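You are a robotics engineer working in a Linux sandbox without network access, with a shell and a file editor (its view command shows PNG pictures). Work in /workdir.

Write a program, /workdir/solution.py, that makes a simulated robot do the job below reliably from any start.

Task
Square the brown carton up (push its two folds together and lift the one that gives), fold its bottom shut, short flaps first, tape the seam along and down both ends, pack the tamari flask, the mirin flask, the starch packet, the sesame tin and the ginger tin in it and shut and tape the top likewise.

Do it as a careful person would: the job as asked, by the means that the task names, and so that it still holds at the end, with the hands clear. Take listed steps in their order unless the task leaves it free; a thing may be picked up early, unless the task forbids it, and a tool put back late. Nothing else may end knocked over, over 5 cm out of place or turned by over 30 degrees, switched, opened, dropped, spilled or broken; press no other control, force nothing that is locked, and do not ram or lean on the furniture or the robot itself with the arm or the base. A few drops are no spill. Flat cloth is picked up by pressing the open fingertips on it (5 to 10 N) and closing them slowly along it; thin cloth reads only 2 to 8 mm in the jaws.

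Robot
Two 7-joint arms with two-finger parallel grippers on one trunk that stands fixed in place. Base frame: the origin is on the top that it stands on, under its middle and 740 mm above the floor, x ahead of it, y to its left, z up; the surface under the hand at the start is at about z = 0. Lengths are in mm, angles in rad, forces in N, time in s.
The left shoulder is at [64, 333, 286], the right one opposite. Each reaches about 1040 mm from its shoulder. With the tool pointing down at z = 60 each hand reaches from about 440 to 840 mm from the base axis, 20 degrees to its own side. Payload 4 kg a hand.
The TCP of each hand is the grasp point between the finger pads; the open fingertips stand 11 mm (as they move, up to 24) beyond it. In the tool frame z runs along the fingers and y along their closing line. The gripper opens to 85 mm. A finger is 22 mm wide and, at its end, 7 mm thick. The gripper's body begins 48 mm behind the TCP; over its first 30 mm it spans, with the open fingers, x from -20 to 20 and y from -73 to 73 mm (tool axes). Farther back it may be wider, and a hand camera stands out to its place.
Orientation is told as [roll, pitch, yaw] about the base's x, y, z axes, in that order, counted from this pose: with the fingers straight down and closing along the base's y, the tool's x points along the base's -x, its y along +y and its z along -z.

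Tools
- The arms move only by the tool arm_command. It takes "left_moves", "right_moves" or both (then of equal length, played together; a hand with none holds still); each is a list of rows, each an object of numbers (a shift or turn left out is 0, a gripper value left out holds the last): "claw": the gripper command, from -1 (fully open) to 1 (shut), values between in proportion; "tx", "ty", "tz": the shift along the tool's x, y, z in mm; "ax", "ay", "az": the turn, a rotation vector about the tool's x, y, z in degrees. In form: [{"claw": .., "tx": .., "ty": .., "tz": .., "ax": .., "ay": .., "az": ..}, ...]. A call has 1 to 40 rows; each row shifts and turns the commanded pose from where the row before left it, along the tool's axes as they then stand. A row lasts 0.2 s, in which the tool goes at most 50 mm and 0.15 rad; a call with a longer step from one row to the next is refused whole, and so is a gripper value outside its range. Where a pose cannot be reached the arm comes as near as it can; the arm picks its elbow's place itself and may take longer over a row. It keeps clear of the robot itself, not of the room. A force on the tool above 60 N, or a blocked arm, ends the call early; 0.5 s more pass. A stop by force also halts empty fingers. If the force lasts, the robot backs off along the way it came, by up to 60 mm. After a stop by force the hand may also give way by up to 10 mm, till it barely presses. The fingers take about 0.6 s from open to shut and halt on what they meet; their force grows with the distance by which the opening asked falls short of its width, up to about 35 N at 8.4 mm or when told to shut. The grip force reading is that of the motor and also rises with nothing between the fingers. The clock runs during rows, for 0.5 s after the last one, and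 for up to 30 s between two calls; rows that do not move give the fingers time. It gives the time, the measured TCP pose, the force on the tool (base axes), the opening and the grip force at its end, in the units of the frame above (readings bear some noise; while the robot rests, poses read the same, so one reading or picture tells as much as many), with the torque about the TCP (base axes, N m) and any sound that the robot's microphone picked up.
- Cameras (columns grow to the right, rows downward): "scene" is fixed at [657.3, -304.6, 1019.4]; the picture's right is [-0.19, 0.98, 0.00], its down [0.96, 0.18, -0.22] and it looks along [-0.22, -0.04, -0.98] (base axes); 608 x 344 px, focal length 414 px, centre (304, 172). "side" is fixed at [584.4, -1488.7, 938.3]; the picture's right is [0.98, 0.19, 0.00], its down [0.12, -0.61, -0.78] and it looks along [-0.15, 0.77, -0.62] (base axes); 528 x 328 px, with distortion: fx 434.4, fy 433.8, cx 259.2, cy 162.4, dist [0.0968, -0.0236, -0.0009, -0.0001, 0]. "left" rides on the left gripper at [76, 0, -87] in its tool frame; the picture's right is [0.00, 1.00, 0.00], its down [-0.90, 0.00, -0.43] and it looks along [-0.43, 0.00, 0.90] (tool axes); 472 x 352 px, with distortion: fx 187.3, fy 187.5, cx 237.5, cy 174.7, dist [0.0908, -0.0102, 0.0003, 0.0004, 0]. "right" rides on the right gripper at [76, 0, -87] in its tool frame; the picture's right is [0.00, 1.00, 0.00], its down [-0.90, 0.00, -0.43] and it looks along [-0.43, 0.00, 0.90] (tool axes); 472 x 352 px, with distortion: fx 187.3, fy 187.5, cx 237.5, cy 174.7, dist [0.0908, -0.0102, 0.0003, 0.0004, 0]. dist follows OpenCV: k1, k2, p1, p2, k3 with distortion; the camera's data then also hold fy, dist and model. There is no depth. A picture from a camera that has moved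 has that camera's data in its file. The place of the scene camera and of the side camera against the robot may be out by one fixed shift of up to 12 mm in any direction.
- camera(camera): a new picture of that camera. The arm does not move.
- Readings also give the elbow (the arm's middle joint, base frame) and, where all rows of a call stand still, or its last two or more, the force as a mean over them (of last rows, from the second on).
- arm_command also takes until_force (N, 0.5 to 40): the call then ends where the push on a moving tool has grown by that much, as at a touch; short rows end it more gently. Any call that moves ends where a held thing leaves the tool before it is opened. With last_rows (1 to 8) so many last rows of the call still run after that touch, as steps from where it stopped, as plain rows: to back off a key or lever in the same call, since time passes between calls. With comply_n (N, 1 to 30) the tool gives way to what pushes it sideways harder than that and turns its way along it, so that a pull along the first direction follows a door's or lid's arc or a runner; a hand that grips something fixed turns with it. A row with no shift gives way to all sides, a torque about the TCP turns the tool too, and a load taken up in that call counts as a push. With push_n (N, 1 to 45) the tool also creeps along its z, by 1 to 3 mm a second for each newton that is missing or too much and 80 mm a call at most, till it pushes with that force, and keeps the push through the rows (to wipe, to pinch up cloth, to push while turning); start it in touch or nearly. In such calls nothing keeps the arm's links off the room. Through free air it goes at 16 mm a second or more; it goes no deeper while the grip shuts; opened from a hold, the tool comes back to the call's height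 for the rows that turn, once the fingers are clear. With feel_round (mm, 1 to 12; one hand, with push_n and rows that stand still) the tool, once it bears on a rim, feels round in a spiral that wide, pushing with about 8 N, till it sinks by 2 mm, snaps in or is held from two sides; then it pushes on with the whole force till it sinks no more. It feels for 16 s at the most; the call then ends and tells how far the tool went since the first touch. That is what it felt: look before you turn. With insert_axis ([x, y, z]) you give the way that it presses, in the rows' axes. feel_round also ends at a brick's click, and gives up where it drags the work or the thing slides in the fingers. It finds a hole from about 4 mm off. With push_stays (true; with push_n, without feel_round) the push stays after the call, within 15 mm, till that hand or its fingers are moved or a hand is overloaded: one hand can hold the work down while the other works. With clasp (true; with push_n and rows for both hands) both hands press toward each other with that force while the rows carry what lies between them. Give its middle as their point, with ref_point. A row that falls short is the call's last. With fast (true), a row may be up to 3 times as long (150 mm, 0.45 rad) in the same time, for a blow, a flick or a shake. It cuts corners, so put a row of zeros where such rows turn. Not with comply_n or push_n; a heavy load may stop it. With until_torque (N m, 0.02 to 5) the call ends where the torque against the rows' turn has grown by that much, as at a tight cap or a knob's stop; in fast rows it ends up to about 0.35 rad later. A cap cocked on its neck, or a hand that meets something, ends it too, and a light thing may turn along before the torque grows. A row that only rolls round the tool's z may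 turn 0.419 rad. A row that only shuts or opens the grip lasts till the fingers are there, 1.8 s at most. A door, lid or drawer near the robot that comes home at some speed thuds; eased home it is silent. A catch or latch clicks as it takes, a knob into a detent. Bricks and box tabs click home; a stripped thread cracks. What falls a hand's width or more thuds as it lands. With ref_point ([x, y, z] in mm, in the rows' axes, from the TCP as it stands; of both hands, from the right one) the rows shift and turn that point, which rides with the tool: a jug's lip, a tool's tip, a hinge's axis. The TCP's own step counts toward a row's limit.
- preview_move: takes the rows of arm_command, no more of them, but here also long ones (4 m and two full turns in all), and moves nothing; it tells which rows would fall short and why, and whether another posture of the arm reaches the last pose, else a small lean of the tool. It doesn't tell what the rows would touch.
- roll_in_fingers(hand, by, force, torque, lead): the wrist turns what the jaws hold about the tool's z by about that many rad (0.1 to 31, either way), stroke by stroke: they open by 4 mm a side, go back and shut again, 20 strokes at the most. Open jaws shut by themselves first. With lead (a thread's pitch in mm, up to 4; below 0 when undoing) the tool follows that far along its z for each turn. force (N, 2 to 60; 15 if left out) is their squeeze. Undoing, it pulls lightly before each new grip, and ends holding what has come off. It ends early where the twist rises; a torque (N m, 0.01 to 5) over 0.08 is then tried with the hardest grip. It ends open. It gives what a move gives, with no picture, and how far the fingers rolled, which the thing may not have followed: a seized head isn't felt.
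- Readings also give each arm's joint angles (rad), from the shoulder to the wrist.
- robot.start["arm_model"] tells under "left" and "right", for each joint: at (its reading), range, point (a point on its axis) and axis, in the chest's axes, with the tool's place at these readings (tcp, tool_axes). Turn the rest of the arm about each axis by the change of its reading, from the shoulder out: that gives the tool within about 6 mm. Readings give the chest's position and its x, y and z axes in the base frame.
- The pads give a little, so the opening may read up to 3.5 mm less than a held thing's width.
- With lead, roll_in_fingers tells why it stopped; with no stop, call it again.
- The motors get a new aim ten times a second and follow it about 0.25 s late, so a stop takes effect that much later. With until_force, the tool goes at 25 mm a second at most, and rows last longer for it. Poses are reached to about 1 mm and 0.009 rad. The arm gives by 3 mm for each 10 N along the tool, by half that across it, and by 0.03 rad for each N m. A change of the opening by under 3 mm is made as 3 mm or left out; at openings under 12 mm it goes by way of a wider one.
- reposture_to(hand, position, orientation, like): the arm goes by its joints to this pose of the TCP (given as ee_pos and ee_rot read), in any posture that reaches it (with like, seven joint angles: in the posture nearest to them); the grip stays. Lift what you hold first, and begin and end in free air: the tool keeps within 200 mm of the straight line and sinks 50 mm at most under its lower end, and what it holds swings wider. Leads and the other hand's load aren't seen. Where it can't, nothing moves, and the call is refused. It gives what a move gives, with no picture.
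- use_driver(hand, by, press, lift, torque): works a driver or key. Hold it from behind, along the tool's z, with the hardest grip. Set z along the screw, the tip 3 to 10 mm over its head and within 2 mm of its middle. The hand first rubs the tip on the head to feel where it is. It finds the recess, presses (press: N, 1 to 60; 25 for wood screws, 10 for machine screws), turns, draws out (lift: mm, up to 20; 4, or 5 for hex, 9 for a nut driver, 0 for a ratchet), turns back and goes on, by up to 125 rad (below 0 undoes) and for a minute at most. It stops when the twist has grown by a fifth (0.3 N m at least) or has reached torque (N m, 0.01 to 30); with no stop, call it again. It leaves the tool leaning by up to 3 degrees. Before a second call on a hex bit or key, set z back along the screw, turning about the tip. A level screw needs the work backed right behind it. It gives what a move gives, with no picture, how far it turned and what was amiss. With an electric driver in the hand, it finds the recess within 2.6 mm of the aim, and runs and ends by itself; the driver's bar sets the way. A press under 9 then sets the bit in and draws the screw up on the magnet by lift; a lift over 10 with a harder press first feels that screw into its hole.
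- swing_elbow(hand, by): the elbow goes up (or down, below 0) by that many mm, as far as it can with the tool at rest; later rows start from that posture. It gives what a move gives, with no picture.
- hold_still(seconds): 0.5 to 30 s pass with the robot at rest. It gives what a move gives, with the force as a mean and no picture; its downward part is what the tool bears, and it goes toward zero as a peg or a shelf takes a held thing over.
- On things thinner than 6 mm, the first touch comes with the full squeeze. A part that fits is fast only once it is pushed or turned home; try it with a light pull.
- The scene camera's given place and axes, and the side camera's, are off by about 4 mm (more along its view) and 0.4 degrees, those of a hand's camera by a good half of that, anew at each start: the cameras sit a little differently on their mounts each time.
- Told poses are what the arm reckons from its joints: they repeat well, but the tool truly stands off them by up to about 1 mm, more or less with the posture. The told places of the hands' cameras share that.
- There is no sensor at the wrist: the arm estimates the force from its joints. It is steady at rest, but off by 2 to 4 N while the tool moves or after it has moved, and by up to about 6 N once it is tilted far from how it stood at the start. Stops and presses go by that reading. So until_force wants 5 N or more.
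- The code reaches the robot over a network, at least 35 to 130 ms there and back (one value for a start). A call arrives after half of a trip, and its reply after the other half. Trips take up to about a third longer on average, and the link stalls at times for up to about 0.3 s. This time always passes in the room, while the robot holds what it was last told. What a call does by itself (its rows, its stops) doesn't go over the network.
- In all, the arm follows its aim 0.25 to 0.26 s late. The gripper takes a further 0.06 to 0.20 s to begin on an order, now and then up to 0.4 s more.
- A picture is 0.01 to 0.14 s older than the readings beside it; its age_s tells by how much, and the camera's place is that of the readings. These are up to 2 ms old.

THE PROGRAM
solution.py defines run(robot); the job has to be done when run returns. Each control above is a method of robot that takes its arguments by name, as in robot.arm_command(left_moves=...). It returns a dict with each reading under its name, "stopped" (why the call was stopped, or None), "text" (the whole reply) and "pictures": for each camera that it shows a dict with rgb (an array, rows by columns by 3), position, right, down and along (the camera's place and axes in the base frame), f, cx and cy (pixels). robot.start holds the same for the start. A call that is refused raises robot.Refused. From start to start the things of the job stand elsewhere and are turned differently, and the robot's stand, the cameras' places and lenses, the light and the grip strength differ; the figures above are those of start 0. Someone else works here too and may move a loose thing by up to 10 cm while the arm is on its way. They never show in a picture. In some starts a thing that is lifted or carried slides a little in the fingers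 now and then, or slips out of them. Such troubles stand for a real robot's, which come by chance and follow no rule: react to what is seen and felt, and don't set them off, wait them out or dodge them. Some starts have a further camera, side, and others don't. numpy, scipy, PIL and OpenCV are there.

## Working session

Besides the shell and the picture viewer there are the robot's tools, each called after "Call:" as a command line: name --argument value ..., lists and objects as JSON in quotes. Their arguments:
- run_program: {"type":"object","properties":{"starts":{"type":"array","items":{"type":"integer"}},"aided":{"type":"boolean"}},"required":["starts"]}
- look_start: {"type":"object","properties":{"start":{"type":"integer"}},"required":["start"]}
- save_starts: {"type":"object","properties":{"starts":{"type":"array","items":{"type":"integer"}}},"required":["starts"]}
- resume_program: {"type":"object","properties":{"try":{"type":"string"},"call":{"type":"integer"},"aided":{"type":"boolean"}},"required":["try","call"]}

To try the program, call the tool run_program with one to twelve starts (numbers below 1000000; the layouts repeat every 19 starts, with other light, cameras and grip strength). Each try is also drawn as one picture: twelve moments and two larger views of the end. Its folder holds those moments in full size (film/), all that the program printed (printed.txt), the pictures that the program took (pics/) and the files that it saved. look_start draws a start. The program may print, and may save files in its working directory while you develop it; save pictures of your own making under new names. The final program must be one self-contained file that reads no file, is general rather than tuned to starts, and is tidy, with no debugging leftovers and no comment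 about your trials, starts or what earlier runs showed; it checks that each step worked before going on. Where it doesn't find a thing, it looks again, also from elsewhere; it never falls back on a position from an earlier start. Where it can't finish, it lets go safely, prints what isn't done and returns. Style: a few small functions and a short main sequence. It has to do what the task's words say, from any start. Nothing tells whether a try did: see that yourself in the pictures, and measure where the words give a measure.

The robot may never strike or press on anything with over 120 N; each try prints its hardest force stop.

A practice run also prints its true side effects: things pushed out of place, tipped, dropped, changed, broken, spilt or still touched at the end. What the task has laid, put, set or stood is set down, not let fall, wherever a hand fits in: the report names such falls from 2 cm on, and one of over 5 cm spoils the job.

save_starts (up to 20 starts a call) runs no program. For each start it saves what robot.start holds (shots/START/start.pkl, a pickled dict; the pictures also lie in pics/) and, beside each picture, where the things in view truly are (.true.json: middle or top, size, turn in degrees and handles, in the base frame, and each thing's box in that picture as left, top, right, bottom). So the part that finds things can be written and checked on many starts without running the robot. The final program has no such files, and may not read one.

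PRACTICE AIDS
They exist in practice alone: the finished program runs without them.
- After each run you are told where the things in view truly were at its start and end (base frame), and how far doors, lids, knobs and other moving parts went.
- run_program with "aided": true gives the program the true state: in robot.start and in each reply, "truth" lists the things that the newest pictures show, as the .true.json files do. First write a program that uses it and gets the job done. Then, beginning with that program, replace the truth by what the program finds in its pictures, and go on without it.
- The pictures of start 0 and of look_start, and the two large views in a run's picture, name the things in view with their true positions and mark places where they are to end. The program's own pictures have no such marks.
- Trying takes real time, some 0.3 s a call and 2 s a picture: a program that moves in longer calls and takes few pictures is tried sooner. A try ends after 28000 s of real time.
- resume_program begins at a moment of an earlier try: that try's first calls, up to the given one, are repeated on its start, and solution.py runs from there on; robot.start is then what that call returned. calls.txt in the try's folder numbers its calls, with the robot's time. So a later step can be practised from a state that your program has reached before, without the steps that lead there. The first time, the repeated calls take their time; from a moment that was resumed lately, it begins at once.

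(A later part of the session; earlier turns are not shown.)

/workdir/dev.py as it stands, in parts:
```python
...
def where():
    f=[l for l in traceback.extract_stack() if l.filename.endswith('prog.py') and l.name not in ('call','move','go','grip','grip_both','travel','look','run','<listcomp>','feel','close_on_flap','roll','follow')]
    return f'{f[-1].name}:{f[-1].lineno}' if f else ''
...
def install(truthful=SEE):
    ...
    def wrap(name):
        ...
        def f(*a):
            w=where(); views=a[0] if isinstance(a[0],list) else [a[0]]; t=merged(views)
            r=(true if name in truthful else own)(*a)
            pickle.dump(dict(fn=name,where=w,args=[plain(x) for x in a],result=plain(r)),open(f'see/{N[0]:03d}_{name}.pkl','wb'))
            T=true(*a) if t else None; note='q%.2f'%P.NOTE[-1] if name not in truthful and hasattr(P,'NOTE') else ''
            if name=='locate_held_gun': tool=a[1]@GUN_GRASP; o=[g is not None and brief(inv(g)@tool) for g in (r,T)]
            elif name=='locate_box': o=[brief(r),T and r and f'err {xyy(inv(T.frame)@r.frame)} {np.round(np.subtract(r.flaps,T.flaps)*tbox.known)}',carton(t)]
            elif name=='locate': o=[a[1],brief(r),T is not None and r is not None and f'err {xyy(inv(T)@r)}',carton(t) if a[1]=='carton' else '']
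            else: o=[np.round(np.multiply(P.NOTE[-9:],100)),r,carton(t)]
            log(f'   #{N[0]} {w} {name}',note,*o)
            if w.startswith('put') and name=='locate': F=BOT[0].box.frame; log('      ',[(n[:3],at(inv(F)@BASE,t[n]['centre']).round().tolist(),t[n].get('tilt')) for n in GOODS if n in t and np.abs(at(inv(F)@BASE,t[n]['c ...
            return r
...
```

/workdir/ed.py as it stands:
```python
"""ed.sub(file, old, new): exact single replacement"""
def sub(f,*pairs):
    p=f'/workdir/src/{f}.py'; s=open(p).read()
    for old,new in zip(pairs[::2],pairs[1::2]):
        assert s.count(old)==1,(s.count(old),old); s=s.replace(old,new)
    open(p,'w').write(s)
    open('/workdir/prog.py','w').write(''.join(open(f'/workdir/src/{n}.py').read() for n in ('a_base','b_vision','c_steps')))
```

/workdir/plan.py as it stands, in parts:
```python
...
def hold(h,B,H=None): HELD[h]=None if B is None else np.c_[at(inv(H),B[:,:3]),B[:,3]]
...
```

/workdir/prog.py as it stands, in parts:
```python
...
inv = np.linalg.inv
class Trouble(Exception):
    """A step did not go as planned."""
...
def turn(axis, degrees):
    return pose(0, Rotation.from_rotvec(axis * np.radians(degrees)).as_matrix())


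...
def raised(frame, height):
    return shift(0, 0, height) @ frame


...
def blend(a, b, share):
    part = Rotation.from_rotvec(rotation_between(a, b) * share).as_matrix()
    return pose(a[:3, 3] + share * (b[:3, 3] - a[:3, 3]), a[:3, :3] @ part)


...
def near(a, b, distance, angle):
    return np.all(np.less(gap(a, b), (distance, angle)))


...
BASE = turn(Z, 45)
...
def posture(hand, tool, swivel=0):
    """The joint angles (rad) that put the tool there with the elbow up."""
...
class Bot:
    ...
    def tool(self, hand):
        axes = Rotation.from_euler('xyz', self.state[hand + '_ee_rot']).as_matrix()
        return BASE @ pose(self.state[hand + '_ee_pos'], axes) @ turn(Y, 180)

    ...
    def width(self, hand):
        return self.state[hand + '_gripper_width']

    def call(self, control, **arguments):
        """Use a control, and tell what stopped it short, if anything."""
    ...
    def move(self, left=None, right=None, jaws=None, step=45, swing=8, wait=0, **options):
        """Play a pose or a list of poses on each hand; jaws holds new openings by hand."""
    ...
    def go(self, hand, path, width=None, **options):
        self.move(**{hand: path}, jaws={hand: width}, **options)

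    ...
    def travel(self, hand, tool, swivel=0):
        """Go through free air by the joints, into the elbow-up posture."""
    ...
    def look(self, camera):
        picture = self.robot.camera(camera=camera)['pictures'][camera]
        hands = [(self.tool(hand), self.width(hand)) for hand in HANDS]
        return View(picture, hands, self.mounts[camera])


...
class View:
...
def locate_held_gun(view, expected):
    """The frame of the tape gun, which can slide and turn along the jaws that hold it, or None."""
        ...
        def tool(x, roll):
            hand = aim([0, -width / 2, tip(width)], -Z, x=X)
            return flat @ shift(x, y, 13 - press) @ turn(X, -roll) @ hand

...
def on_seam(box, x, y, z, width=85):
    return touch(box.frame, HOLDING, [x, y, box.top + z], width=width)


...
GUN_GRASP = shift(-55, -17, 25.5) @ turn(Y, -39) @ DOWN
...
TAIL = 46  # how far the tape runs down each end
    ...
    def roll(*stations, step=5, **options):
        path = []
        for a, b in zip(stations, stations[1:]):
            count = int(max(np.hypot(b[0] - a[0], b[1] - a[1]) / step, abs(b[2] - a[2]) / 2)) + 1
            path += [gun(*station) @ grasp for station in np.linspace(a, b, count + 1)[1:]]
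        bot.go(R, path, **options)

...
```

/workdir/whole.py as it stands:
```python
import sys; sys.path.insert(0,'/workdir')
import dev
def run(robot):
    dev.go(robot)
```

View /workdir/v/a.png

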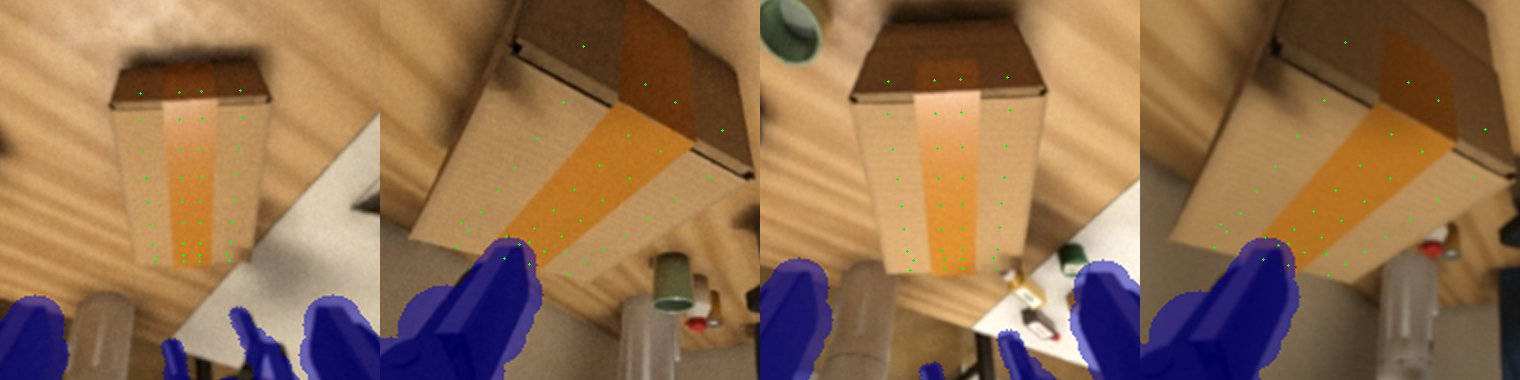

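```bash
cd /workdir && python - <<'E'
from ed import sub
sub('a_base','''        if near(self.goal[hand], tool, .1, .1):
            return
        target = inv(BASE) @ tool @ turn(Y, 180)
        self.goal[hand] = tool
        stop = self.call('reposture_to', hand=hand, position=target[:3, 3].tolist(),
                         orientation=Rotation.from_matrix(target[:3, :3]).as_euler('xyz').tolist(),
                         like=posture(hand, tool, swivel).tolist())
        check(not stop, stop)
''','''        def reposture(goal):
            target = inv(BASE) @ goal @ turn(Y, 180)
            stop = self.call('reposture_to', hand=hand, position=target[:3, 3].tolist(),
                             orientation=Rotation.from_matrix(target[:3, :3]).as_euler('xyz').tolist(),
                             like=posture(hand, goal, swivel).tolist())
            check(not stop, stop)
            self.goal[hand] = goal

        if not near(self.goal[hand], tool, .1, .1):
            try:
                reposture(tool)
            except Blocked:
                reposture(raised(blend(self.goal[hand], tool, .5), 50))
                reposture(tool)
''',
'''def check(good, complaint):''','''class Blocked(Trouble):
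    """The robot refused a move."""


def check(good, complaint):''',
'''raise Trouble(f'a move was refused: {refusal}')''','''raise Blocked(f'a move was refused: {refusal}')''')
sub('c_steps','''    bot.travel(L, on_seam(bot.box, -55, 0, 80))
    bot.go(L, on_seam(bot.box, -55, 0, -5), step=8, wait=2)
''','''    bot.travel(L, on_seam(bot.box, -20, 72, 110))
    bot.go(L, on_seam(bot.box, -55, 0, 70))
    bot.go(L, on_seam(bot.box, -55, 0, -5), step=8, wait=2)
''',
'''def gun_grasp(bot):
    """The tool's pose in the frame of the gun that it holds."""
    gun = locate_held_gun(bot.look(R), bot.tool(R) @ inv(GUN_GRASP))
    check(gun is not None and bot.width(R) > 18, 'the tape gun slipped in the fingers')
    return inv(gun) @ bot.tool(R)
''','''def gun_grasp(bot, last=None):
    """The tool's pose in the frame of the gun that it holds; the last one if the gun is not made out."""
    gun = locate_held_gun(bot.look(R), bot.tool(R) @ inv(GUN_GRASP))
    grasp = last if gun is None else inv(gun) @ bot.tool(R)
    check(grasp is not None and bot.width(R) > 18, 'the tape gun slipped in the fingers')
    return grasp
''',
'''    grasp = place @ gun_grasp(bot)
''','''    grasp = place @ gun_grasp(bot, GUN_GRASP)
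''',
'''    roll((127, -TAIL, 82), (101, -TAIL, 82), step=3, wait=2)
    roll((101, -TAIL, 82), (101, -5, 82), (98, 3, 82), (60, 2, 80))
    bot.go(L, [hold(-55, 0, 30), hold(40, 105, 70)], 85)
    grasp = gun_grasp(bot)
    roll((60, 2, 80), (-15, -1, 55))
    grasp = gun_grasp(bot)
    roll((-15, -1, 55), (-90, -4, 30.5))
    bot.go(L, [hold(45, 0, 30), hold(45, 0, -6)], step=15)
    roll((-90, -4, 30.5), (-105, -3, 30), (-112, -3, 30), (-117, -8, 30), (-117, -16, 30), step=3)
    press = dict(push_n=7, insert_axis=(box.frame[:3, 0] @ bot.goal[R][:3, :3]).tolist())
    bot.go(R, bot.goal[R], wait=4, **press)
    bot.go(R, raised(bot.goal[R], 16 - TAIL), step=4, **press)
''','''    roll((127, -TAIL, 82), (102, -TAIL, 82), step=3, wait=2)
    roll((102, -TAIL, 82), (102, -6, 82), (101, 4, 82), (97, 10, 82), (86, 10, 82), (80, 5, 82), (60, 4, 80))
    bot.go(L, [hold(-55, 0, 30), hold(40, 105, 70)], 85)
    grasp = gun_grasp(bot, grasp)
    roll((60, 4, 80), (-15, -1, 55))
    grasp = gun_grasp(bot, grasp)
    roll((-15, -1, 55), (-90, -4, 30.5))
    bot.go(L, [hold(45, 0, 30), hold(45, 0, -7)], step=15)
    roll((-90, -4, 30.5), (-132, -3, 30), (-132, -14, 30), (-122, -14, 30), step=4)
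    press = dict(push_n=7, insert_axis=(box.frame[:3, 0] @ bot.goal[R][:3, :3]).tolist())
    bot.go(R, bot.goal[R], wait=7, **press)
    bot.go(R, raised(bot.goal[R], 14 - TAIL), step=4, **press)
''')
E
sed -i 's/r=(true if name in truthful else own)(\*a)/r=(true if name in truthful else own)(*a)/' dev.py; sed -i "s/'roll','follow')/'roll','follow','reposture')/" dev.py; cp whole.py solution.py; grep -n "hold(-55\|on_seam(box, -55" prog.py
```

```text
888:        bot.go(L, on_seam(box, -55, 0, z, 65), 65, step=8, wait=2)
1001:    bot.go(L, [hold(-55, 0, 30), hold(40, 105, 70)], 85)
```

Call:
run_program --starts '[209,210,212,213,217,219,220,221,223,224,226,227]' --aided true

```text
start 209: the program ran to its end; ended at 956 s after 374 calls; force stops 0; side effects: none; picture: runs/078_start209/film.png
truly, at the start (base frame, mm): brown carton middle [523.0, -475.0, 2.0], turned -57.0 degrees; tamari flask middle [268.0, -482.0, 17.0], turned 43.0 degrees; brown carton inside top [488.0, -498.0, 74.0], turned -57.0 degrees; mirin flask middle [250.0, -356.0, 17.0], turned -156.0 degrees; starch packet middle [463.0, -264.0, 18.0], turned 158.0 degrees; sesame tin middle [423.0, -347.0, 19.0], turned 56.0 degrees; ginger tin middle [330.0, -392.0, 20.0], turned -159.0 degrees; brown carton left bottom flap middle [440.0, -493.0, 8.0], turned to 0.0 degrees (shut 90.0, open 0.0); brown carton left wall middle [507.0, -449.0, 8.0], turned to 2.0 degrees (shut 90.0, open 0.0); brown carton front bottom flap middle [453.0, -520.0, 2.0], turned to 0.0 degrees (shut 90.0, open 0.0); brown carton left top flap middle [574.0, -406.0, 8.0], turned to 0.0 degrees (shut 90.0, open 0.0); brown carton front top flap middle [594.0, -429.0, 2.0], turned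 to 0.0 degrees (shut 90.0, open 0.0); brown carton back bottom flap middle [528.0, -638.0, 11.0], turned to 0.0 degrees (shut 90.0, open 0.0); brown carton back wall middle [599.0, -592.0, 11.0], turned to 178.0 degrees (shut 90.0, open 0.0); carton leaflet middle [702.0, -287.0, 133.0], turned -45.0 degrees; brown carton right bottom flap middle [548.0, -661.0, 4.0], turned to -0.0 degrees (shut 90.0, open 0.0)
truly, at the end (base frame, mm): brown carton middle [207.0, -58.0, 50.0], turned 75.0 degrees; tamari flask middle [303.0, -6.0, 24.0], turned 165.0 degrees; brown carton inside top [276.0, -76.0, 8.0], turned 75.0 degrees; mirin flask middle [287.0, -55.0, 22.0], turned -14.0 degrees; starch packet middle [266.0, -145.0, 25.0], turned -14.0 degrees; sesame tin middle [254.0, -90.0, 25.0], turned 158.0 degrees; ginger tin middle [300.0, -101.0, 26.0], turned -95.0 degrees; red tape gun middle [723.0, -704.0, 29.0], turned 35.0 degrees; brown carton right top flap middle [294.0, -11.0, 94.0], turned to 90.0 degrees (shut 90.0, open 0.0); chicken chunk middle [891.0, -870.0, 20.0], turned -163.0 degrees; brown carton front top flap middle [241.0, -67.0, 98.0], turned to 90.3 degrees (shut 90.0, open 0.0); brown carton back top flap middle [312.0, -84.0, 98.0], turned to 90.3 degrees (shut 90.0, open 0.0); skewer brace middle [963.0, -802.0, 7.0], turned 15.0 degrees; chicken chunk middle [840.0, -921.0, 20.0], turned 135.0 degrees; brown carton right wall middle [303.0, 23.0, 50.0], turned to 89.0 degrees (shut 90.0, open 0.0); brown carton left top flap middle [259.0, -139.0, 94.0], turned to 90.0 degrees (shut 90.0, open 0.0)
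truly, parts that move: brown carton left bottom flap turns from 90 (shut) to 0 (open) degrees: 0 at the start, 0 to 130.8 on the way, 89.7 at the end; brown carton left wall turns from 90 (shut) to 0 (open) degrees: 2 at the start, 2 to 134.2 on the way, 89 at the end; brown carton front bottom flap turns from 90 (shut) to 0 (open) degrees: 0 at the start, -2.9 to 90.4 on the way, 90 at the end; brown carton left top flap turns from 90 (shut) to 0 (open) degrees: 0 at the start, -0.3 to 129.8 on the way, 90 at the end; brown carton front top flap turns from 90 (shut) to 0 (open) degrees: 0 at the start, -53.1 to 91.4 on the way, 90.3 at the end; brown carton back bottom flap turns from 90 (shut) to 0 (open) degrees: 0 at the start, -61.6 to 90.3 on the way, 90 at the end; brown carton back wall turns from 90 (shut) to 0 (open) degrees: 178 at the start, 45.8 to 178 on the way, 91 at the end; brown carton right bottom flap turns from 90 (shut) to 0 (open) degrees: -0 at the start, -0 to 130.8 on the way, 89.7 at the end
#200 put:1166 stopped in row 4 (right hand): the force on the tool changed by as much as was asked; the commanded pose now lies on the row's line, as far along as the tool got
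#210 pick:1143 stopped in row 9 (right hand): the force on the tool changed by as much as was asked; the commanded pose now lies on the row's line, as far along as the tool got
Trying again: the fingers met something on the way to the starch packet.
#233 put:1166 stopped in row 13 (right hand): the force on the tool changed by as much as was asked; the commanded pose now lies on the row's line, as far along as the tool got
#250 put:1166 stopped in row 7 (right hand): the force on the tool changed by as much as was asked; the commanded pose now lies on the row's line, as far along as the tool got
#267 put:1166 stopped in row 5 (right hand): the force on the tool changed by as much as was asked; the commanded pose now lies on the row's line, as far along as the tool got
#360 stow_gun:975 stopped in row 10 (right hand): the force on the tool changed by as much as was asked; the commanded pose now lies on the row's line, as far along as the tool got
The carton is packed and taped shut.
done

start 210: the program ran to its end; ended at 912 s after 369 calls; force stops 0; side effects: none; picture: runs/078_start210/film.png
truly, at the start (base frame, mm): brown carton middle [427.0, -583.0, 2.0], turned -30.0 degrees; tamari flask middle [279.0, -423.0, 17.0], turned 156.0 degrees; brown carton inside top [406.0, -619.0, 74.0], turned -30.0 degrees; mirin flask middle [372.0, -335.0, 17.0], turned 154.0 degrees; starch packet middle [532.0, -375.0, 18.0], turned -147.0 degrees; sesame tin middle [458.0, -278.0, 19.0], turned -152.0 degrees; ginger tin middle [243.0, -510.0, 20.0], turned 68.0 degrees; brown carton left bottom flap middle [361.0, -636.0, 8.0], turned to 0.0 degrees (shut 90.0, open 0.0); brown carton front bottom flap middle [385.0, -655.0, 2.0],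 turned to 0.0 degrees (shut 90.0, open 0.0); brown carton left wall middle [402.0, -568.0, 8.0], turned to 2.0 degrees (shut 90.0, open 0.0); brown carton back bottom flap middle [505.0, -726.0, 11.0], turned to 0.0 degrees (shut 90.0, open 0.0); brown carton back wall middle [548.0, -654.0, 11.0], turned to 178.0 degrees (shut 90.0, open 0.0); brown carton right bottom flap middle [533.0, -738.0, 4.0], turned to -0.0 degrees (shut 90.0, open 0.0); brown carton left top flap middle [442.0, -499.0, 8.0], turned to 0.0 degrees (shut 90.0, open 0.0); brown carton front top flap middle [470.0, -511.0, 2.0], turned to 0.0 degrees (shut 90.0, open 0.0); brown carton back top flap middle [591.0, -582.0, 11.0], turned to 0.0 degrees (shut 90.0, open 0.0)
truly, at the end (base frame, mm): brown carton middle [207.0, -57.0, 50.0], turned 74.0 degrees; tamari flask middle [306.0, 4.0, 24.0], turned -14.0 degrees; mirin flask middle [292.0, -44.0, 24.0], turned -14.0 degrees; starch packet middle [268.0, -141.0, 25.0], turned -13.0 degrees; sesame tin middle [238.0, -77.0, 24.0], turned -77.0 degrees; ginger tin middle [310.0, -94.0, 25.0], turned -163.0 degrees; red tape gun middle [701.0, -726.0, 29.0], turned 45.0 degrees; brown carton right top flap middle [295.0, -11.0, 94.0], turned to 90.0 degrees (shut 90.0, open 0.0); chicken chunk middle [891.0, -870.0, 20.0], turned -163.0 degrees; brown carton back top flap middle [312.0, -83.0, 98.0], turned to 90.3 degrees (shut 90.0, open 0.0); brown carton front top flap middle [241.0, -67.0, 98.0], turned to 90.3 degrees (shut 90.0, open 0.0); chicken chunk middle [840.0, -921.0, 20.0], turned 135.0 degrees; skewer brace middle [963.0, -802.0, 7.0], turned 15.0 degrees; brown carton right wall middle [304.0, 23.0, 50.0], turned to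 88.4 degrees (shut 90.0, open 0.0); brown carton left top flap middle [258.0, -138.0, 94.0], turned to 90.0 degrees (shut 90.0, open 0.0); brown carton back wall middle [346.0, -92.0, 50.0], turned to 91.6 degrees (shut 90.0, open 0.0)
truly, parts that move: brown carton left bottom flap turns from 90 (shut) to 0 (open) degrees: 0 at the start, 0 to 132.9 on the way, 89.7 at the end; brown carton front bottom flap turns from 90 (shut) to 0 (open) degrees: 0 at the start, -4.4 to 90.7 on the way, 90 at the end; brown carton left wall turns from 90 (shut) to 0 (open) degrees: 2 at the start, 2 to 134.4 on the way, 88.4 at the end; brown carton back bottom flap turns from 90 (shut) to 0 (open) degrees: 0 at the start, -60.2 to 90.3 on the way, 90 at the end; brown carton back wall turns from 90 (shut) to 0 (open) degrees: 178 at the start, 45.6 to 178 on the way, 91.6 at the end; brown carton right bottom flap turns from 90 (shut) to 0 (open) degrees: -0 at the start, -0 to 128.9 on the way, 89.7 at the end; brown carton left top flap turns from 90 (shut) to 0 (open) degrees: 0 at the start, -0.5 to 130.6 on the way, 90 at the end; brown carton front top flap turns from 90 (shut) to 0 (open) degrees: 0 at the start, -52.8 to 91.2 on the way, 90.3 at the end
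#191 put:1166 stopped in row 13 (right hand): the force on the tool changed by as much as was asked; the commanded pose now lies on the row's line, as far along as the tool got
#350 stow_gun:975 stopped in row 10 (right hand): the force on the tool changed by as much as was asked; the commanded pose now lies on the row's line, as far along as the tool got
The carton is packed and taped shut.
done

start 212: the program ran to its end; ended at 905 s after 356 calls; force stops 0; side effects: none; picture: runs/078_start212/film.png
truly, at the start (base frame, mm): brown carton middle [422.0, -502.0, 2.0], turned -53.0 degrees; tamari flask middle [211.0, -491.0, 17.0], turned -105.0 degrees; brown carton inside top [389.0, -527.0, 74.0], turned -53.0 degrees; mirin flask middle [281.0, -375.0, 17.0], turned -45.0 degrees; starch packet middle [331.0, -287.0, 18.0], turned 30.0 degrees; sesame tin middle [398.0, -211.0, 19.0], turned -22.0 degrees; ginger tin middle [503.0, -323.0, 20.0], turned -163.0 degrees; brown carton left wall middle [404.0, -478.0, 8.0], turned to 2.0 degrees (shut 90.0, open 0.0); brown carton left bottom flap middle [340.0, -526.0, 8.0], turned to 0.0 degrees (shut 90.0, open 0.0); brown carton left top flap middle [468.0, -430.0, 8.0], turned to 0.0 degrees (shut 90.0, open 0.0); brown carton front bottom flap middle [355.0, -552.0, 2.0], turned to 0.0 degrees (shut 90.0, open 0.0); brown carton front top flap middle [490.0, -452.0, 2.0], turned to 0.0 degrees (shut 90.0, open 0.0); brown carton back wall middle [506.0, -614.0, 11.0], turned to 178.0 degrees (shut 90.0, open 0.0); carton leaflet middle [714.0, -255.0, 133.0], turned -46.0 degrees; brown carton back bottom flap middle [439.0, -664.0, 11.0], turned to 0.0 degrees (shut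 90.0, open 0.0); brown carton back top flap middle [573.0, -564.0, 11.0], turned to 0.0 degrees (shut 90.0, open 0.0)
truly, at the end (base frame, mm): brown carton middle [209.0, -59.0, 50.0], turned 75.0 degrees; tamari flask middle [307.0, 3.0, 24.0], turned 166.0 degrees; mirin flask middle [295.0, -47.0, 24.0], turned 165.0 degrees; starch packet middle [269.0, -148.0, 25.0], turned 165.0 degrees; sesame tin middle [241.0, -78.0, 24.0], turned 47.0 degrees; ginger tin middle [314.0, -97.0, 25.0], turned -80.0 degrees; red tape gun middle [700.0, -667.0, 29.0], turned 44.0 degrees; brown carton right top flap middle [297.0, -12.0, 94.0], turned to 90.0 degrees (shut 90.0, open 0.0); chicken chunk middle [856.0, -834.0, 20.0], turned -163.0 degrees; skewer brace middle [927.0, -766.0, 7.0], turned 15.0 degrees; brown carton front top flap middle [244.0, -68.0, 98.0], turned to 90.3 degrees (shut 90.0, open 0.0); brown carton back top flap middle [314.0, -84.0, 98.0], turned to 90.3 degrees (shut 90.0, open 0.0); chicken chunk middle [805.0, -885.0, 20.0], turned 135.0 degrees; brown carton right wall middle [306.0, 22.0, 50.0], turned to 88.6 degrees (shut 90.0, open 0.0); brown carton left top flap middle [261.0, -140.0, 94.0], turned to 90.0 degrees (shut 90.0, open 0.0); steel skewer middle [986.0, -829.0, 90.0], turned -45.0 degrees
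truly, parts that move: brown carton left wall turns from 90 (shut) to 0 (open) degrees: 2 at the start, 2 to 134.3 on the way, 88.6 at the end; brown carton left bottom flap turns from 90 (shut) to 0 (open) degrees: 0 at the start, 0 to 131.1 on the way, 89.7 at the end; brown carton left top flap turns from 90 (shut) to 0 (open) degrees: 0 at the start, -0.2 to 130.4 on the way, 90 at the end; brown carton front bottom flap turns from 90 (shut) to 0 (open) degrees: 0 at the start, -4.2 to 90.4 on the way, 90 at the end; brown carton front top flap turns from 90 (shut) to 0 (open) degrees: 0 at the start, -52 to 91 on the way, 90.3 at the end; brown carton back wall turns from 90 (shut) to 0 (open) degrees: 178 at the start, 45.7 to 178 on the way, 91.4 at the end; brown carton back bottom flap turns from 90 (shut) to 0 (open) degrees: 0 at the start, -60.4 to 90.3 on the way, 90 at the end; brown carton back top flap turns from 90 (shut) to 0 (open) degrees: 0 at the start, -53.3 to 90.3 on the way, 90.3 at the end
#183 put:1166 stopped in row 12 (right hand): the force on the tool changed by as much as was asked; the commanded pose now lies on the row's line, as far along as the tool got
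The carton is packed and taped shut.
done

start 213: the program ran to its end; ended at 1011 s after 407 calls; force stops 0; side effects: none; picture: runs/078_start213/film.png
truly, at the start (base frame, mm): brown carton middle [454.0, -555.0, 2.0], turned -73.0 degrees; tamari flask middle [310.0, -435.0, 17.0], turned 111.0 degrees; brown carton inside top [414.0, -567.0, 74.0], turned -73.0 degrees; mirin flask middle [536.0, -387.0, 17.0], turned 154.0 degrees; starch packet middle [414.0, -185.0, 18.0], turned -86.0 degrees; sesame tin middle [356.0, -309.0, 19.0], turned -48.0 degrees; ginger tin middle [440.0, -330.0, 20.0], turned -47.0 degrees; brown carton left wall middle [445.0, -526.0, 8.0], turned to 2.0 degrees (shut 90.0, open 0.0); brown carton left top flap middle [522.0, -503.0, 8.0], turned to 0.0 degrees (shut 90.0, open 0.0); brown carton front top flap middle [534.0, -531.0, 2.0], turned to 0.0 degrees (shut 90.0, open 0.0); brown carton back wall middle [494.0, -689.0, 11.0], turned to 178.0 degrees (shut 90.0, open 0.0); brown carton back top flap middle [574.0, -665.0, 11.0], turned to 0.0 degrees (shut 90.0, open 0.0); brown carton left bottom flap middle [369.0, -549.0, 8.0], turned to 0.0 degrees (shut 90.0, open 0.0); brown carton front bottom flap middle [374.0, -579.0, 2.0], turned to 0.0 degrees (shut 90.0, open 0.0); brown carton right wall middle [503.0, -718.0, 4.0], turned to 2.0 degrees (shut 90.0, open 0.0); brown carton right top flap middle [579.0, -695.0, 4.0], turned to -0.0 degrees (shut 90.0, open 0.0)
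truly, at the end (base frame, mm): brown carton middle [204.0, -56.0, 50.0], turned 75.0 degrees; tamari flask middle [303.0, 5.0, 24.0], turned -14.0 degrees; mirin flask middle [290.0, -43.0, 24.0], turned -15.0 degrees; starch packet middle [267.0, -140.0, 25.0], turned 165.0 degrees; sesame tin middle [236.0, -73.0, 23.0], turned 13.0 degrees; ginger tin middle [310.0, -92.0, 24.0], turned 13.0 degrees; red tape gun middle [752.0, -698.0, 29.0], turned 45.0 degrees; brown carton right top flap middle [292.0, -10.0, 94.0], turned to 90.0 degrees (shut 90.0, open 0.0); chicken chunk middle [891.0, -870.0, 20.0], turned -163.0 degrees; skewer brace middle [963.0, -802.0, 7.0], turned 15.0 degrees; brown carton back top flap middle [309.0, -82.0, 98.0], turned to 90.3 degrees (shut 90.0, open 0.0); brown carton front top flap middle [239.0, -66.0, 98.0], turned to 90.3 degrees (shut 90.0, open 0.0); carton leaflet middle [830.0, -379.0, 133.0], turned -46.0 degrees; chicken chunk middle [840.0, -921.0, 20.0], turned 135.0 degrees; brown carton right wall middle [301.0, 25.0, 50.0], turned to 88.9 degrees (shut 90.0, open 0.0); brown carton left top flap middle [256.0, -137.0, 94.0], turned to 90.0 degrees (shut 90.0, open 0.0)
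truly, parts that move: brown carton left wall turns from 90 (shut) to 0 (open) degrees: 2 at the start, 2 to 134.1 on the way, 88.9 at the end; brown carton left top flap turns from 90 (shut) to 0 (open) degrees: 0 at the start, -0.4 to 130.5 on the way, 90 at the end; brown carton front top flap turns from 90 (shut) to 0 (open) degrees: 0 at the start, -52.9 to 91.3 on the way, 90.3 at the end; brown carton back wall turns from 90 (shut) to 0 (open) degrees: 178 at the start, 45.9 to 178 on the way, 91.1 at the end; brown carton back top flap turns from 90 (shut) to 0 (open) degrees: 0 at the start, -55.7 to 90.3 on the way, 90.3 at the end; brown carton left bottom flap turns from 90 (shut) to 0 (open) degrees: 0 at the start, 0 to 129.7 on the way, 89.7 at the end; brown carton front bottom flap turns from 90 (shut) to 0 (open) degrees: 0 at the start, -3.6 to 90.4 on the way, 90 at the end; brown carton right wall turns from 90 (shut) to 0 (open) degrees: 2 at the start, 2 to 134.1 on the way, 88.9 at the end
#184 pick:1143 stopped in row 10 (right hand): the force on the tool changed by as much as was asked; the commanded pose now lies on the row's line, as far along as the tool got
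Trying again: the tamari flask is not between the fingers.
#219 pick:1149 stopped in row 4 (right hand): the held thing left the tool; the commanded pose is now the measured one
Trying again: stopped in row 4 (right hand): the held thing left the tool; the commanded pose is now the measured one.
#278 put:1166 stopped in row 13 (right hand): the force on the tool changed by as much as was asked; the commanded pose now lies on the row's line, as far along as the tool got
#388 stow_gun:975 stopped in row 10 (right hand): the force on the tool changed by as much as was asked; the commanded pose now lies on the row's line, as far along as the tool got
The carton is packed and taped shut.
done

start 217: the program ran to its end; ended at 680 s after 260 calls; force stops 0; side effects: none; picture: runs/078_start217/film.png
truly, at the start (base frame, mm): brown carton middle [502.0, -675.0, 2.0], turned -30.0 degrees; tamari flask middle [284.0, -583.0, 17.0], turned -38.0 degrees; brown carton inside top [481.0, -711.0, 74.0], turned -30.0 degrees; mirin flask middle [356.0, -509.0, 17.0], turned -49.0 degrees; starch packet middle [494.0, -444.0, 18.0], turned -51.0 degrees; sesame tin middle [406.0, -402.0, 19.0], turned -31.0 degrees; ginger tin middle [508.0, -352.0, 20.0], turned -151.0 degrees; brown carton left wall middle [476.0, -660.0, 8.0], turned to 2.0 degrees (shut 90.0, open 0.0); brown carton left bottom flap middle [436.0, -729.0, 8.0], turned to 0.0 degrees (shut 90.0, open 0.0); brown carton left top flap middle [515.0, -590.0, 8.0], turned to 0.0 degrees (shut 90.0, open 0.0); brown carton front bottom flap middle [460.0, -748.0, 2.0], turned to 0.0 degrees (shut 90.0, open 0.0); brown carton front top flap middle [543.0, -602.0, 2.0], turned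 to 0.0 degrees (shut 90.0, open 0.0); brown carton back wall middle [624.0, -744.0, 11.0], turned to 178.0 degrees (shut 90.0, open 0.0); brown carton back bottom flap middle [582.0, -817.0, 11.0], turned to 0.0 degrees (shut 90.0, open 0.0); brown carton back top flap middle [665.0, -671.0, 11.0], turned to 0.0 degrees (shut 90.0, open 0.0)
truly, at the end (base frame, mm): brown carton middle [233.0, 14.0, 50.0], turned 48.0 degrees; tamari flask middle [321.0, 28.0, 24.0], turned 138.0 degrees; brown carton inside top [287.0, -33.0, 8.0], turned 48.0 degrees; mirin flask middle [356.0, -509.0, 17.0], turned -49.0 degrees; starch packet middle [494.0, -444.0, 18.0], turned -51.0 degrees; sesame tin middle [406.0, -402.0, 19.0], turned -31.0 degrees; ginger tin middle [508.0, -352.0, 20.0], turned -151.0 degrees; brown carton front top flap middle [212.0, 33.0, 120.0], turned to -52.6 degrees (shut 90.0, open 0.0); red tape gun middle [654.0, -692.0, 29.0], turned 45.0 degrees; brown carton right top flap middle [356.0, 44.0, 130.0], turned to -0.3 degrees (shut 90.0, open 0.0); brown carton left top flap middle [220.0, -108.0, 130.0], turned to -0.0 degrees (shut 90.0, open 0.0); brown carton right wall middle [356.0, 44.0, 50.0], turned to 88.7 degrees (shut 90.0, open 0.0)
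truly, parts that move: brown carton left wall turns from 90 (shut) to 0 (open) degrees: 2 at the start, 2 to 134.6 on the way, 88.7 at the end; brown carton left bottom flap turns from 90 (shut) to 0 (open) degrees: 0 at the start, 0 to 131.4 on the way, 89.9 at the end; brown carton left top flap turns from 90 (shut) to 0 (open) degrees: 0 at the start, 0 to 0 on the way, -0 at the end; brown carton front bottom flap turns from 90 (shut) to 0 (open) degrees: 0 at the start, -3 to 90.4 on the way, 90.2 at the end; brown carton front top flap turns from 90 (shut) to 0 (open) degrees: 0 at the start, -52.9 to 5.2 on the way, -52.6 at the end; brown carton back wall turns from 90 (shut) to 0 (open) degrees: 178 at the start, 45.4 to 178 on the way, 91.3 at the end; brown carton back bottom flap turns from 90 (shut) to 0 (open) degrees: 0 at the start, -59.9 to 90.3 on the way, 90.1 at the end; brown carton back top flap turns from 90 (shut) to 0 (open) degrees: 0 at the start, -56.4 to 2 on the way, -49.7 at the end
#186 pick:1149 stopped in row 4 (right hand): the held thing left the tool; the commanded pose is now the measured one
Trying again: stopped in row 4 (right hand): the held thing left the tool; the commanded pose is now the measured one.
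Trying again: the tamari flask is not in the carton.
Trying again: cannot find the tamari flask.
Stopped: cannot find the tamari flask. Not done: packing it, shutting and taping its top, putting the tape gun back.
done

start 219: the program ran to its end; ended at 1070 s after 423 calls; force stops 0; side effects: none; picture: runs/078_start219/film.png
truly, at the start (base frame, mm): brown carton middle [509.0, -678.0, 2.0], turned -26.0 degrees; tamari flask middle [309.0, -577.0, 17.0], turned -56.0 degrees; brown carton inside top [491.0, -716.0, 74.0], turned -26.0 degrees; mirin flask middle [348.0, -518.0, 17.0], turned -56.0 degrees; starch packet middle [427.0, -421.0, 18.0], turned -163.0 degrees; sesame tin middle [391.0, -340.0, 19.0], turned 136.0 degrees; ginger tin middle [553.0, -364.0, 20.0], turned 65.0 degrees; brown carton left wall middle [482.0, -665.0, 8.0], turned to 2.0 degrees (shut 90.0, open 0.0); brown carton left top flap middle [517.0, -593.0, 8.0], turned to 0.0 degrees (shut 90.0, open 0.0); brown carton left bottom flap middle [448.0, -737.0, 8.0], turned to 0.0 degrees (shut 90.0, open 0.0); brown carton front top flap middle [546.0, -602.0, 2.0], turned to 0.0 degrees (shut 90.0, open 0.0); brown carton front bottom flap middle [473.0, -754.0, 2.0], turned to 0.0 degrees (shut 90.0, open 0.0); brown carton back wall middle [636.0, -738.0, 11.0], turned to 178.0 degrees (shut 90.0, open 0.0); brown carton back top flap middle [672.0, -663.0, 11.0], turned to 0.0 degrees (shut 90.0, open 0.0); brown carton back bottom flap middle [600.0, -814.0, 11.0], turned to 0.0 degrees (shut 90.0, open 0.0); brown carton right wall middle [663.0, -751.0, 4.0], turned to 2.0 degrees (shut 90.0, open 0.0)
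truly, at the end (base frame, mm): brown carton middle [212.0, -60.0, 50.0], turned 73.0 degrees; tamari flask middle [311.0, 0.0, 24.0], turned 165.0 degrees; brown carton inside top [280.0, -80.0, 8.0], turned 73.0 degrees; mirin flask middle [298.0, -48.0, 24.0], turned 164.0 degrees; starch packet middle [273.0, -141.0, 25.0], turned -14.0 degrees; sesame tin middle [245.0, -77.0, 23.0], turned -135.0 degrees; ginger tin middle [312.0, -96.0, 24.0], turned 137.0 degrees; red tape gun middle [802.0, -802.0, 29.0], turned 51.0 degrees; brown carton right top flap middle [301.0, -15.0, 94.0], turned to 90.0 degrees (shut 90.0, open 0.0); chicken chunk middle [962.0, -940.0, 20.0], turned -163.0 degrees; skewer brace middle [1033.0, -872.0, 7.0], turned 15.0 degrees; chicken chunk middle [911.0, -991.0, 20.0], turned 135.0 degrees; brown carton front top flap middle [246.0, -70.0, 98.0], turned to 90.3 degrees (shut 90.0, open 0.0); brown carton back top flap middle [316.0, -87.0, 98.0], turned to 90.3 degrees (shut 90.0, open 0.0); brown carton right wall middle [310.0, 19.0, 50.0], turned to 88.3 degrees (shut 90.0, open 0.0); brown carton left top flap middle [261.0, -141.0, 94.0], turned to 90.0 degrees (shut 90.0, open 0.0)
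truly, parts that move: brown carton left wall turns from 90 (shut) to 0 (open) degrees: 2 at the start, 2 to 134.6 on the way, 88.3 at the end; brown carton left top flap turns from 90 (shut) to 0 (open) degrees: 0 at the start, -0.5 to 129.8 on the way, 90 at the end; brown carton left bottom flap turns from 90 (shut) to 0 (open) degrees: 0 at the start, 0 to 132.5 on the way, 89.7 at the end; brown carton front top flap turns from 90 (shut) to 0 (open) degrees: 0 at the start, -51.8 to 91.2 on the way, 90.3 at the end; brown carton front bottom flap turns from 90 (shut) to 0 (open) degrees: 0 at the start, -2.9 to 91.1 on the way, 90 at the end; brown carton back wall turns from 90 (shut) to 0 (open) degrees: 178 at the start, 45.4 to 178 on the way, 91.7 at the end; brown carton back top flap turns from 90 (shut) to 0 (open) degrees: 0 at the start, -52.2 to 90.4 on the way, 90.3 at the end; brown carton back bottom flap turns from 90 (shut) to 0 (open) degrees: 0 at the start, -60.9 to 90.3 on the way, 90 at the end
Trying again: the tape does not hold the seam.
The carton is packed and taped shut.
done

start 220: the program ran to its end; ended at 1105 s after 445 calls; force stops 0; side effects: none; picture: runs/078_start220/film.png
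truly, at the start (base frame, mm): brown carton middle [510.0, -629.0, 2.0], turned -45.0 degrees; tamari flask middle [225.0, -512.0, 17.0], turned -172.0 degrees; brown carton inside top [480.0, -658.0, 74.0], turned -45.0 degrees; mirin flask middle [347.0, -388.0, 17.0], turned 107.0 degrees; starch packet middle [482.0, -446.0, 18.0], turned 135.0 degrees; sesame tin middle [394.0, -518.0, 19.0], turned 68.0 degrees; ginger tin middle [556.0, -355.0, 20.0], turned -20.0 degrees; brown carton left wall middle [489.0, -607.0, 8.0], turned to 2.0 degrees (shut 90.0, open 0.0); brown carton left top flap middle [545.0, -551.0, 8.0], turned to 0.0 degrees (shut 90.0, open 0.0); brown carton left bottom flap middle [432.0, -664.0, 8.0], turned to 0.0 degrees (shut 90.0, open 0.0); brown carton front top flap middle [569.0, -569.0, 2.0], turned to 0.0 degrees (shut 90.0, open 0.0); brown carton front bottom flap middle [451.0, -688.0, 2.0], turned to 0.0 degrees (shut 90.0, open 0.0)
truly, at the end (base frame, mm): brown carton middle [210.0, -56.0, 50.0], turned 76.0 degrees; tamari flask middle [308.0, 4.0, 24.0], turned -15.0 degrees; brown carton inside top [279.0, -74.0, 8.0], turned 76.0 degrees; mirin flask middle [297.0, -44.0, 24.0], turned -15.0 degrees; starch packet middle [270.0, -145.0, 25.0], turned -15.0 degrees; sesame tin middle [241.0, -74.0, 24.0], turned 164.0 degrees; ginger tin middle [311.0, -93.0, 24.0], turned 49.0 degrees; red tape gun middle [783.0, -846.0, 29.0], turned 45.0 degrees; chicken chunk middle [962.0, -940.0, 20.0], turned -163.0 degrees; chicken chunk middle [911.0, -991.0, 20.0], turned 135.0 degrees; brown carton right top flap middle [295.0, -10.0, 94.0], turned to 90.0 degrees (shut 90.0, open 0.0); skewer brace middle [1033.0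, -872.0, 7.0], turned 15.0 degrees; brown carton front top flap middle [244.0, -65.0, 98.0], turned to 90.3 degrees (shut 90.0, open 0.0); brown carton back top flap middle [314.0, -84.0, 98.0], turned to 90.3 degrees (shut 90.0, open 0.0); brown carton right wall middle [304.0, 24.0, 50.0], turned to 90.6 degrees (shut 90.0, open 0.0); chicken chunk middle [1013.0, -991.0, 20.0], turned -116.0 degrees
truly, parts that move: brown carton left wall turns from 90 (shut) to 0 (open) degrees: 2 at the start, 2 to 133.9 on the way, 90.6 at the end; brown carton left top flap turns from 90 (shut) to 0 (open) degrees: 0 at the start, -0.5 to 129.1 on the way, 90 at the end; brown carton left bottom flap turns from 90 (shut) to 0 (open) degrees: 0 at the start, 0 to 131.7 on the way, 89.7 at the end; brown carton front top flap turns from 90 (shut) to 0 (open) degrees: 0 at the start, -52.3 to 91.8 on the way, 90.3 at the end; brown carton front bottom flap turns from 90 (shut) to 0 (open) degrees: 0 at the start, -4 to 90.4 on the way, 90 at the end; brown carton back bottom flap turns from 90 (shut) to 0 (open) degrees: 0 at the start, -59.7 to 90.3 on the way, 90 at the end; brown carton back wall turns from 90 (shut) to 0 (open) degrees: 178 at the start, 46.1 to 178 on the way, 89.4 at the end; brown carton back top flap turns from 90 (shut) to 0 (open) degrees: 0 at the start, -54.2 to 90.3 on the way, 90.3 at the end
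Trying again: the tape does not hold the seam.
#291 put:1160 stopped (right hand): the held thing left the tool; the commanded pose is now the measured one
Trying again: stopped (right hand): the held thing left the tool; the commanded pose is now the measured one.
The carton is packed and taped shut.
done

start 221: the program ran to its end; ended at 913 s after 370 calls; force stops 0; side effects: none; picture: runs/078_start221/film.png
truly, at the start (base frame, mm): tamari flask middle [239.0, -528.0, 17.0], turned -40.0 degrees; brown carton inside top [413.0, -651.0, 74.0], turned -39.0 degrees; mirin flask middle [404.0, -390.0, 17.0], turned -5.0 degrees; starch packet middle [260.0, -373.0, 18.0], turned -174.0 degrees; sesame tin middle [370.0, -230.0, 19.0], turned 25.0 degrees; ginger tin middle [520.0, -326.0, 20.0], turned 39.0 degrees; brown carton left wall middle [416.0, -600.0, 8.0], turned to 2.0 degrees (shut 90.0, open 0.0); brown carton left bottom flap middle [366.0, -662.0, 8.0], turned to 0.0 degrees (shut 90.0, open 0.0); brown carton front bottom flap middle [387.0, -684.0, 2.0], turned to 0.0 degrees (shut 90.0, open 0.0); brown carton left top flap middle [466.0, -537.0, 8.0], turned to 0.0 degrees (shut 90.0, open 0.0); brown carton back wall middle [548.0, -706.0, 11.0], turned to 178.0 degrees (shut 90.0, open 0.0); brown carton front top flap middle [492.0, -553.0, 2.0], turned to 0.0 degrees (shut 90.0, open 0.0); brown carton back bottom flap middle [496.0, -772.0, 11.0], turned to 0.0 degrees (shut 90.0, open 0.0); brown carton back top flap middle [601.0, -641.0, 11.0], turned to 0.0 degrees (shut 90.0, open 0.0); brown carton right wall middle [572.0, -725.0, 4.0], turned to 2.0 degrees (shut 90.0, open 0.0); brown carton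 right bottom flap middle [521.0, -788.0, 4.0], turned to -0.0 degrees (shut 90.0, open 0.0)
truly, at the end (base frame, mm): brown carton middle [209.0, -57.0, 50.0], turned 75.0 degrees; tamari flask middle [308.0, 3.0, 24.0], turned 166.0 degrees; brown carton inside top [278.0, -76.0, 8.0], turned 75.0 degrees; mirin flask middle [297.0, -45.0, 24.0], turned 165.0 degrees; starch packet middle [269.0, -139.0, 25.0], turned -18.0 degrees; sesame tin middle [242.0, -75.0, 23.0], turned 103.0 degrees; ginger tin middle [312.0, -95.0, 25.0], turned 107.0 degrees; red tape gun middle [746.0, -723.0, 29.0], turned 48.0 degrees; chicken chunk middle [891.0, -870.0, 20.0], turned -163.0 degrees; brown carton right top flap middle [296.0, -12.0, 94.0], turned to 90.0 degrees (shut 90.0, open 0.0); skewer brace middle [963.0, -802.0, 7.0], turned 15.0 degrees; chicken chunk middle [840.0, -921.0, 20.0], turned 135.0 degrees; brown carton front top flap middle [243.0, -67.0, 98.0], turned to 90.3 degrees (shut 90.0, open 0.0); brown carton back top flap middle [314.0, -84.0, 98.0], turned to 90.3 degrees (shut 90.0, open 0.0); brown carton right wall middle [305.0, 23.0, 50.0], turned to 88.9 degrees (shut 90.0, open 0.0); steel skewer middle [1021.0, -864.0, 90.0], turned -45.0 degrees
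truly, parts that move: brown carton left wall turns from 90 (shut) to 0 (open) degrees: 2 at the start, 2 to 134.4 on the way, 88.9 at the end; brown carton left bottom flap turns from 90 (shut) to 0 (open) degrees: 0 at the start, 0 to 130.8 on the way, 89.7 at the end; brown carton front bottom flap turns from 90 (shut) to 0 (open) degrees: 0 at the start, -3.5 to 90.5 on the way, 90 at the end; brown carton left top flap turns from 90 (shut) to 0 (open) degrees: 0 at the start, -0.2 to 128.9 on the way, 90 at the end; brown carton back wall turns from 90 (shut) to 0 (open) degrees: 178 at the start, 45.6 to 178 on the way, 91.1 at the end; brown carton front top flap turns from 90 (shut) to 0 (open) degrees: 0 at the start, -55 to 90.4 on the way, 90.3 at the end; brown carton back bottom flap turns from 90 (shut) to 0 (open) degrees: 0 at the start, -61.3 to 90.3 on the way, 90 at the end; brown carton back top flap turns from 90 (shut) to 0 (open) degrees: 0 at the start, -52.4 to 90.3 on the way, 90.3 at the end
#224 put:1166 stopped in row 13 (right hand): the force on the tool changed by as much as was asked; the commanded pose now lies on the row's line, as far along as the tool got
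#350 stow_gun:975 stopped in row 10 (right hand): the force on the tool changed by as much as was asked; the commanded pose now lies on the row's line, as far along as the tool got
#367 slide_gun:929 stopped in row 5 (right hand): the held thing left the tool; the commanded pose is now the measured one
The carton is packed and taped shut.
done

start 223: the program ran to its end; ended at 1009 s after 411 calls; force stops 0; side effects: none; picture: runs/078_start223/film.png
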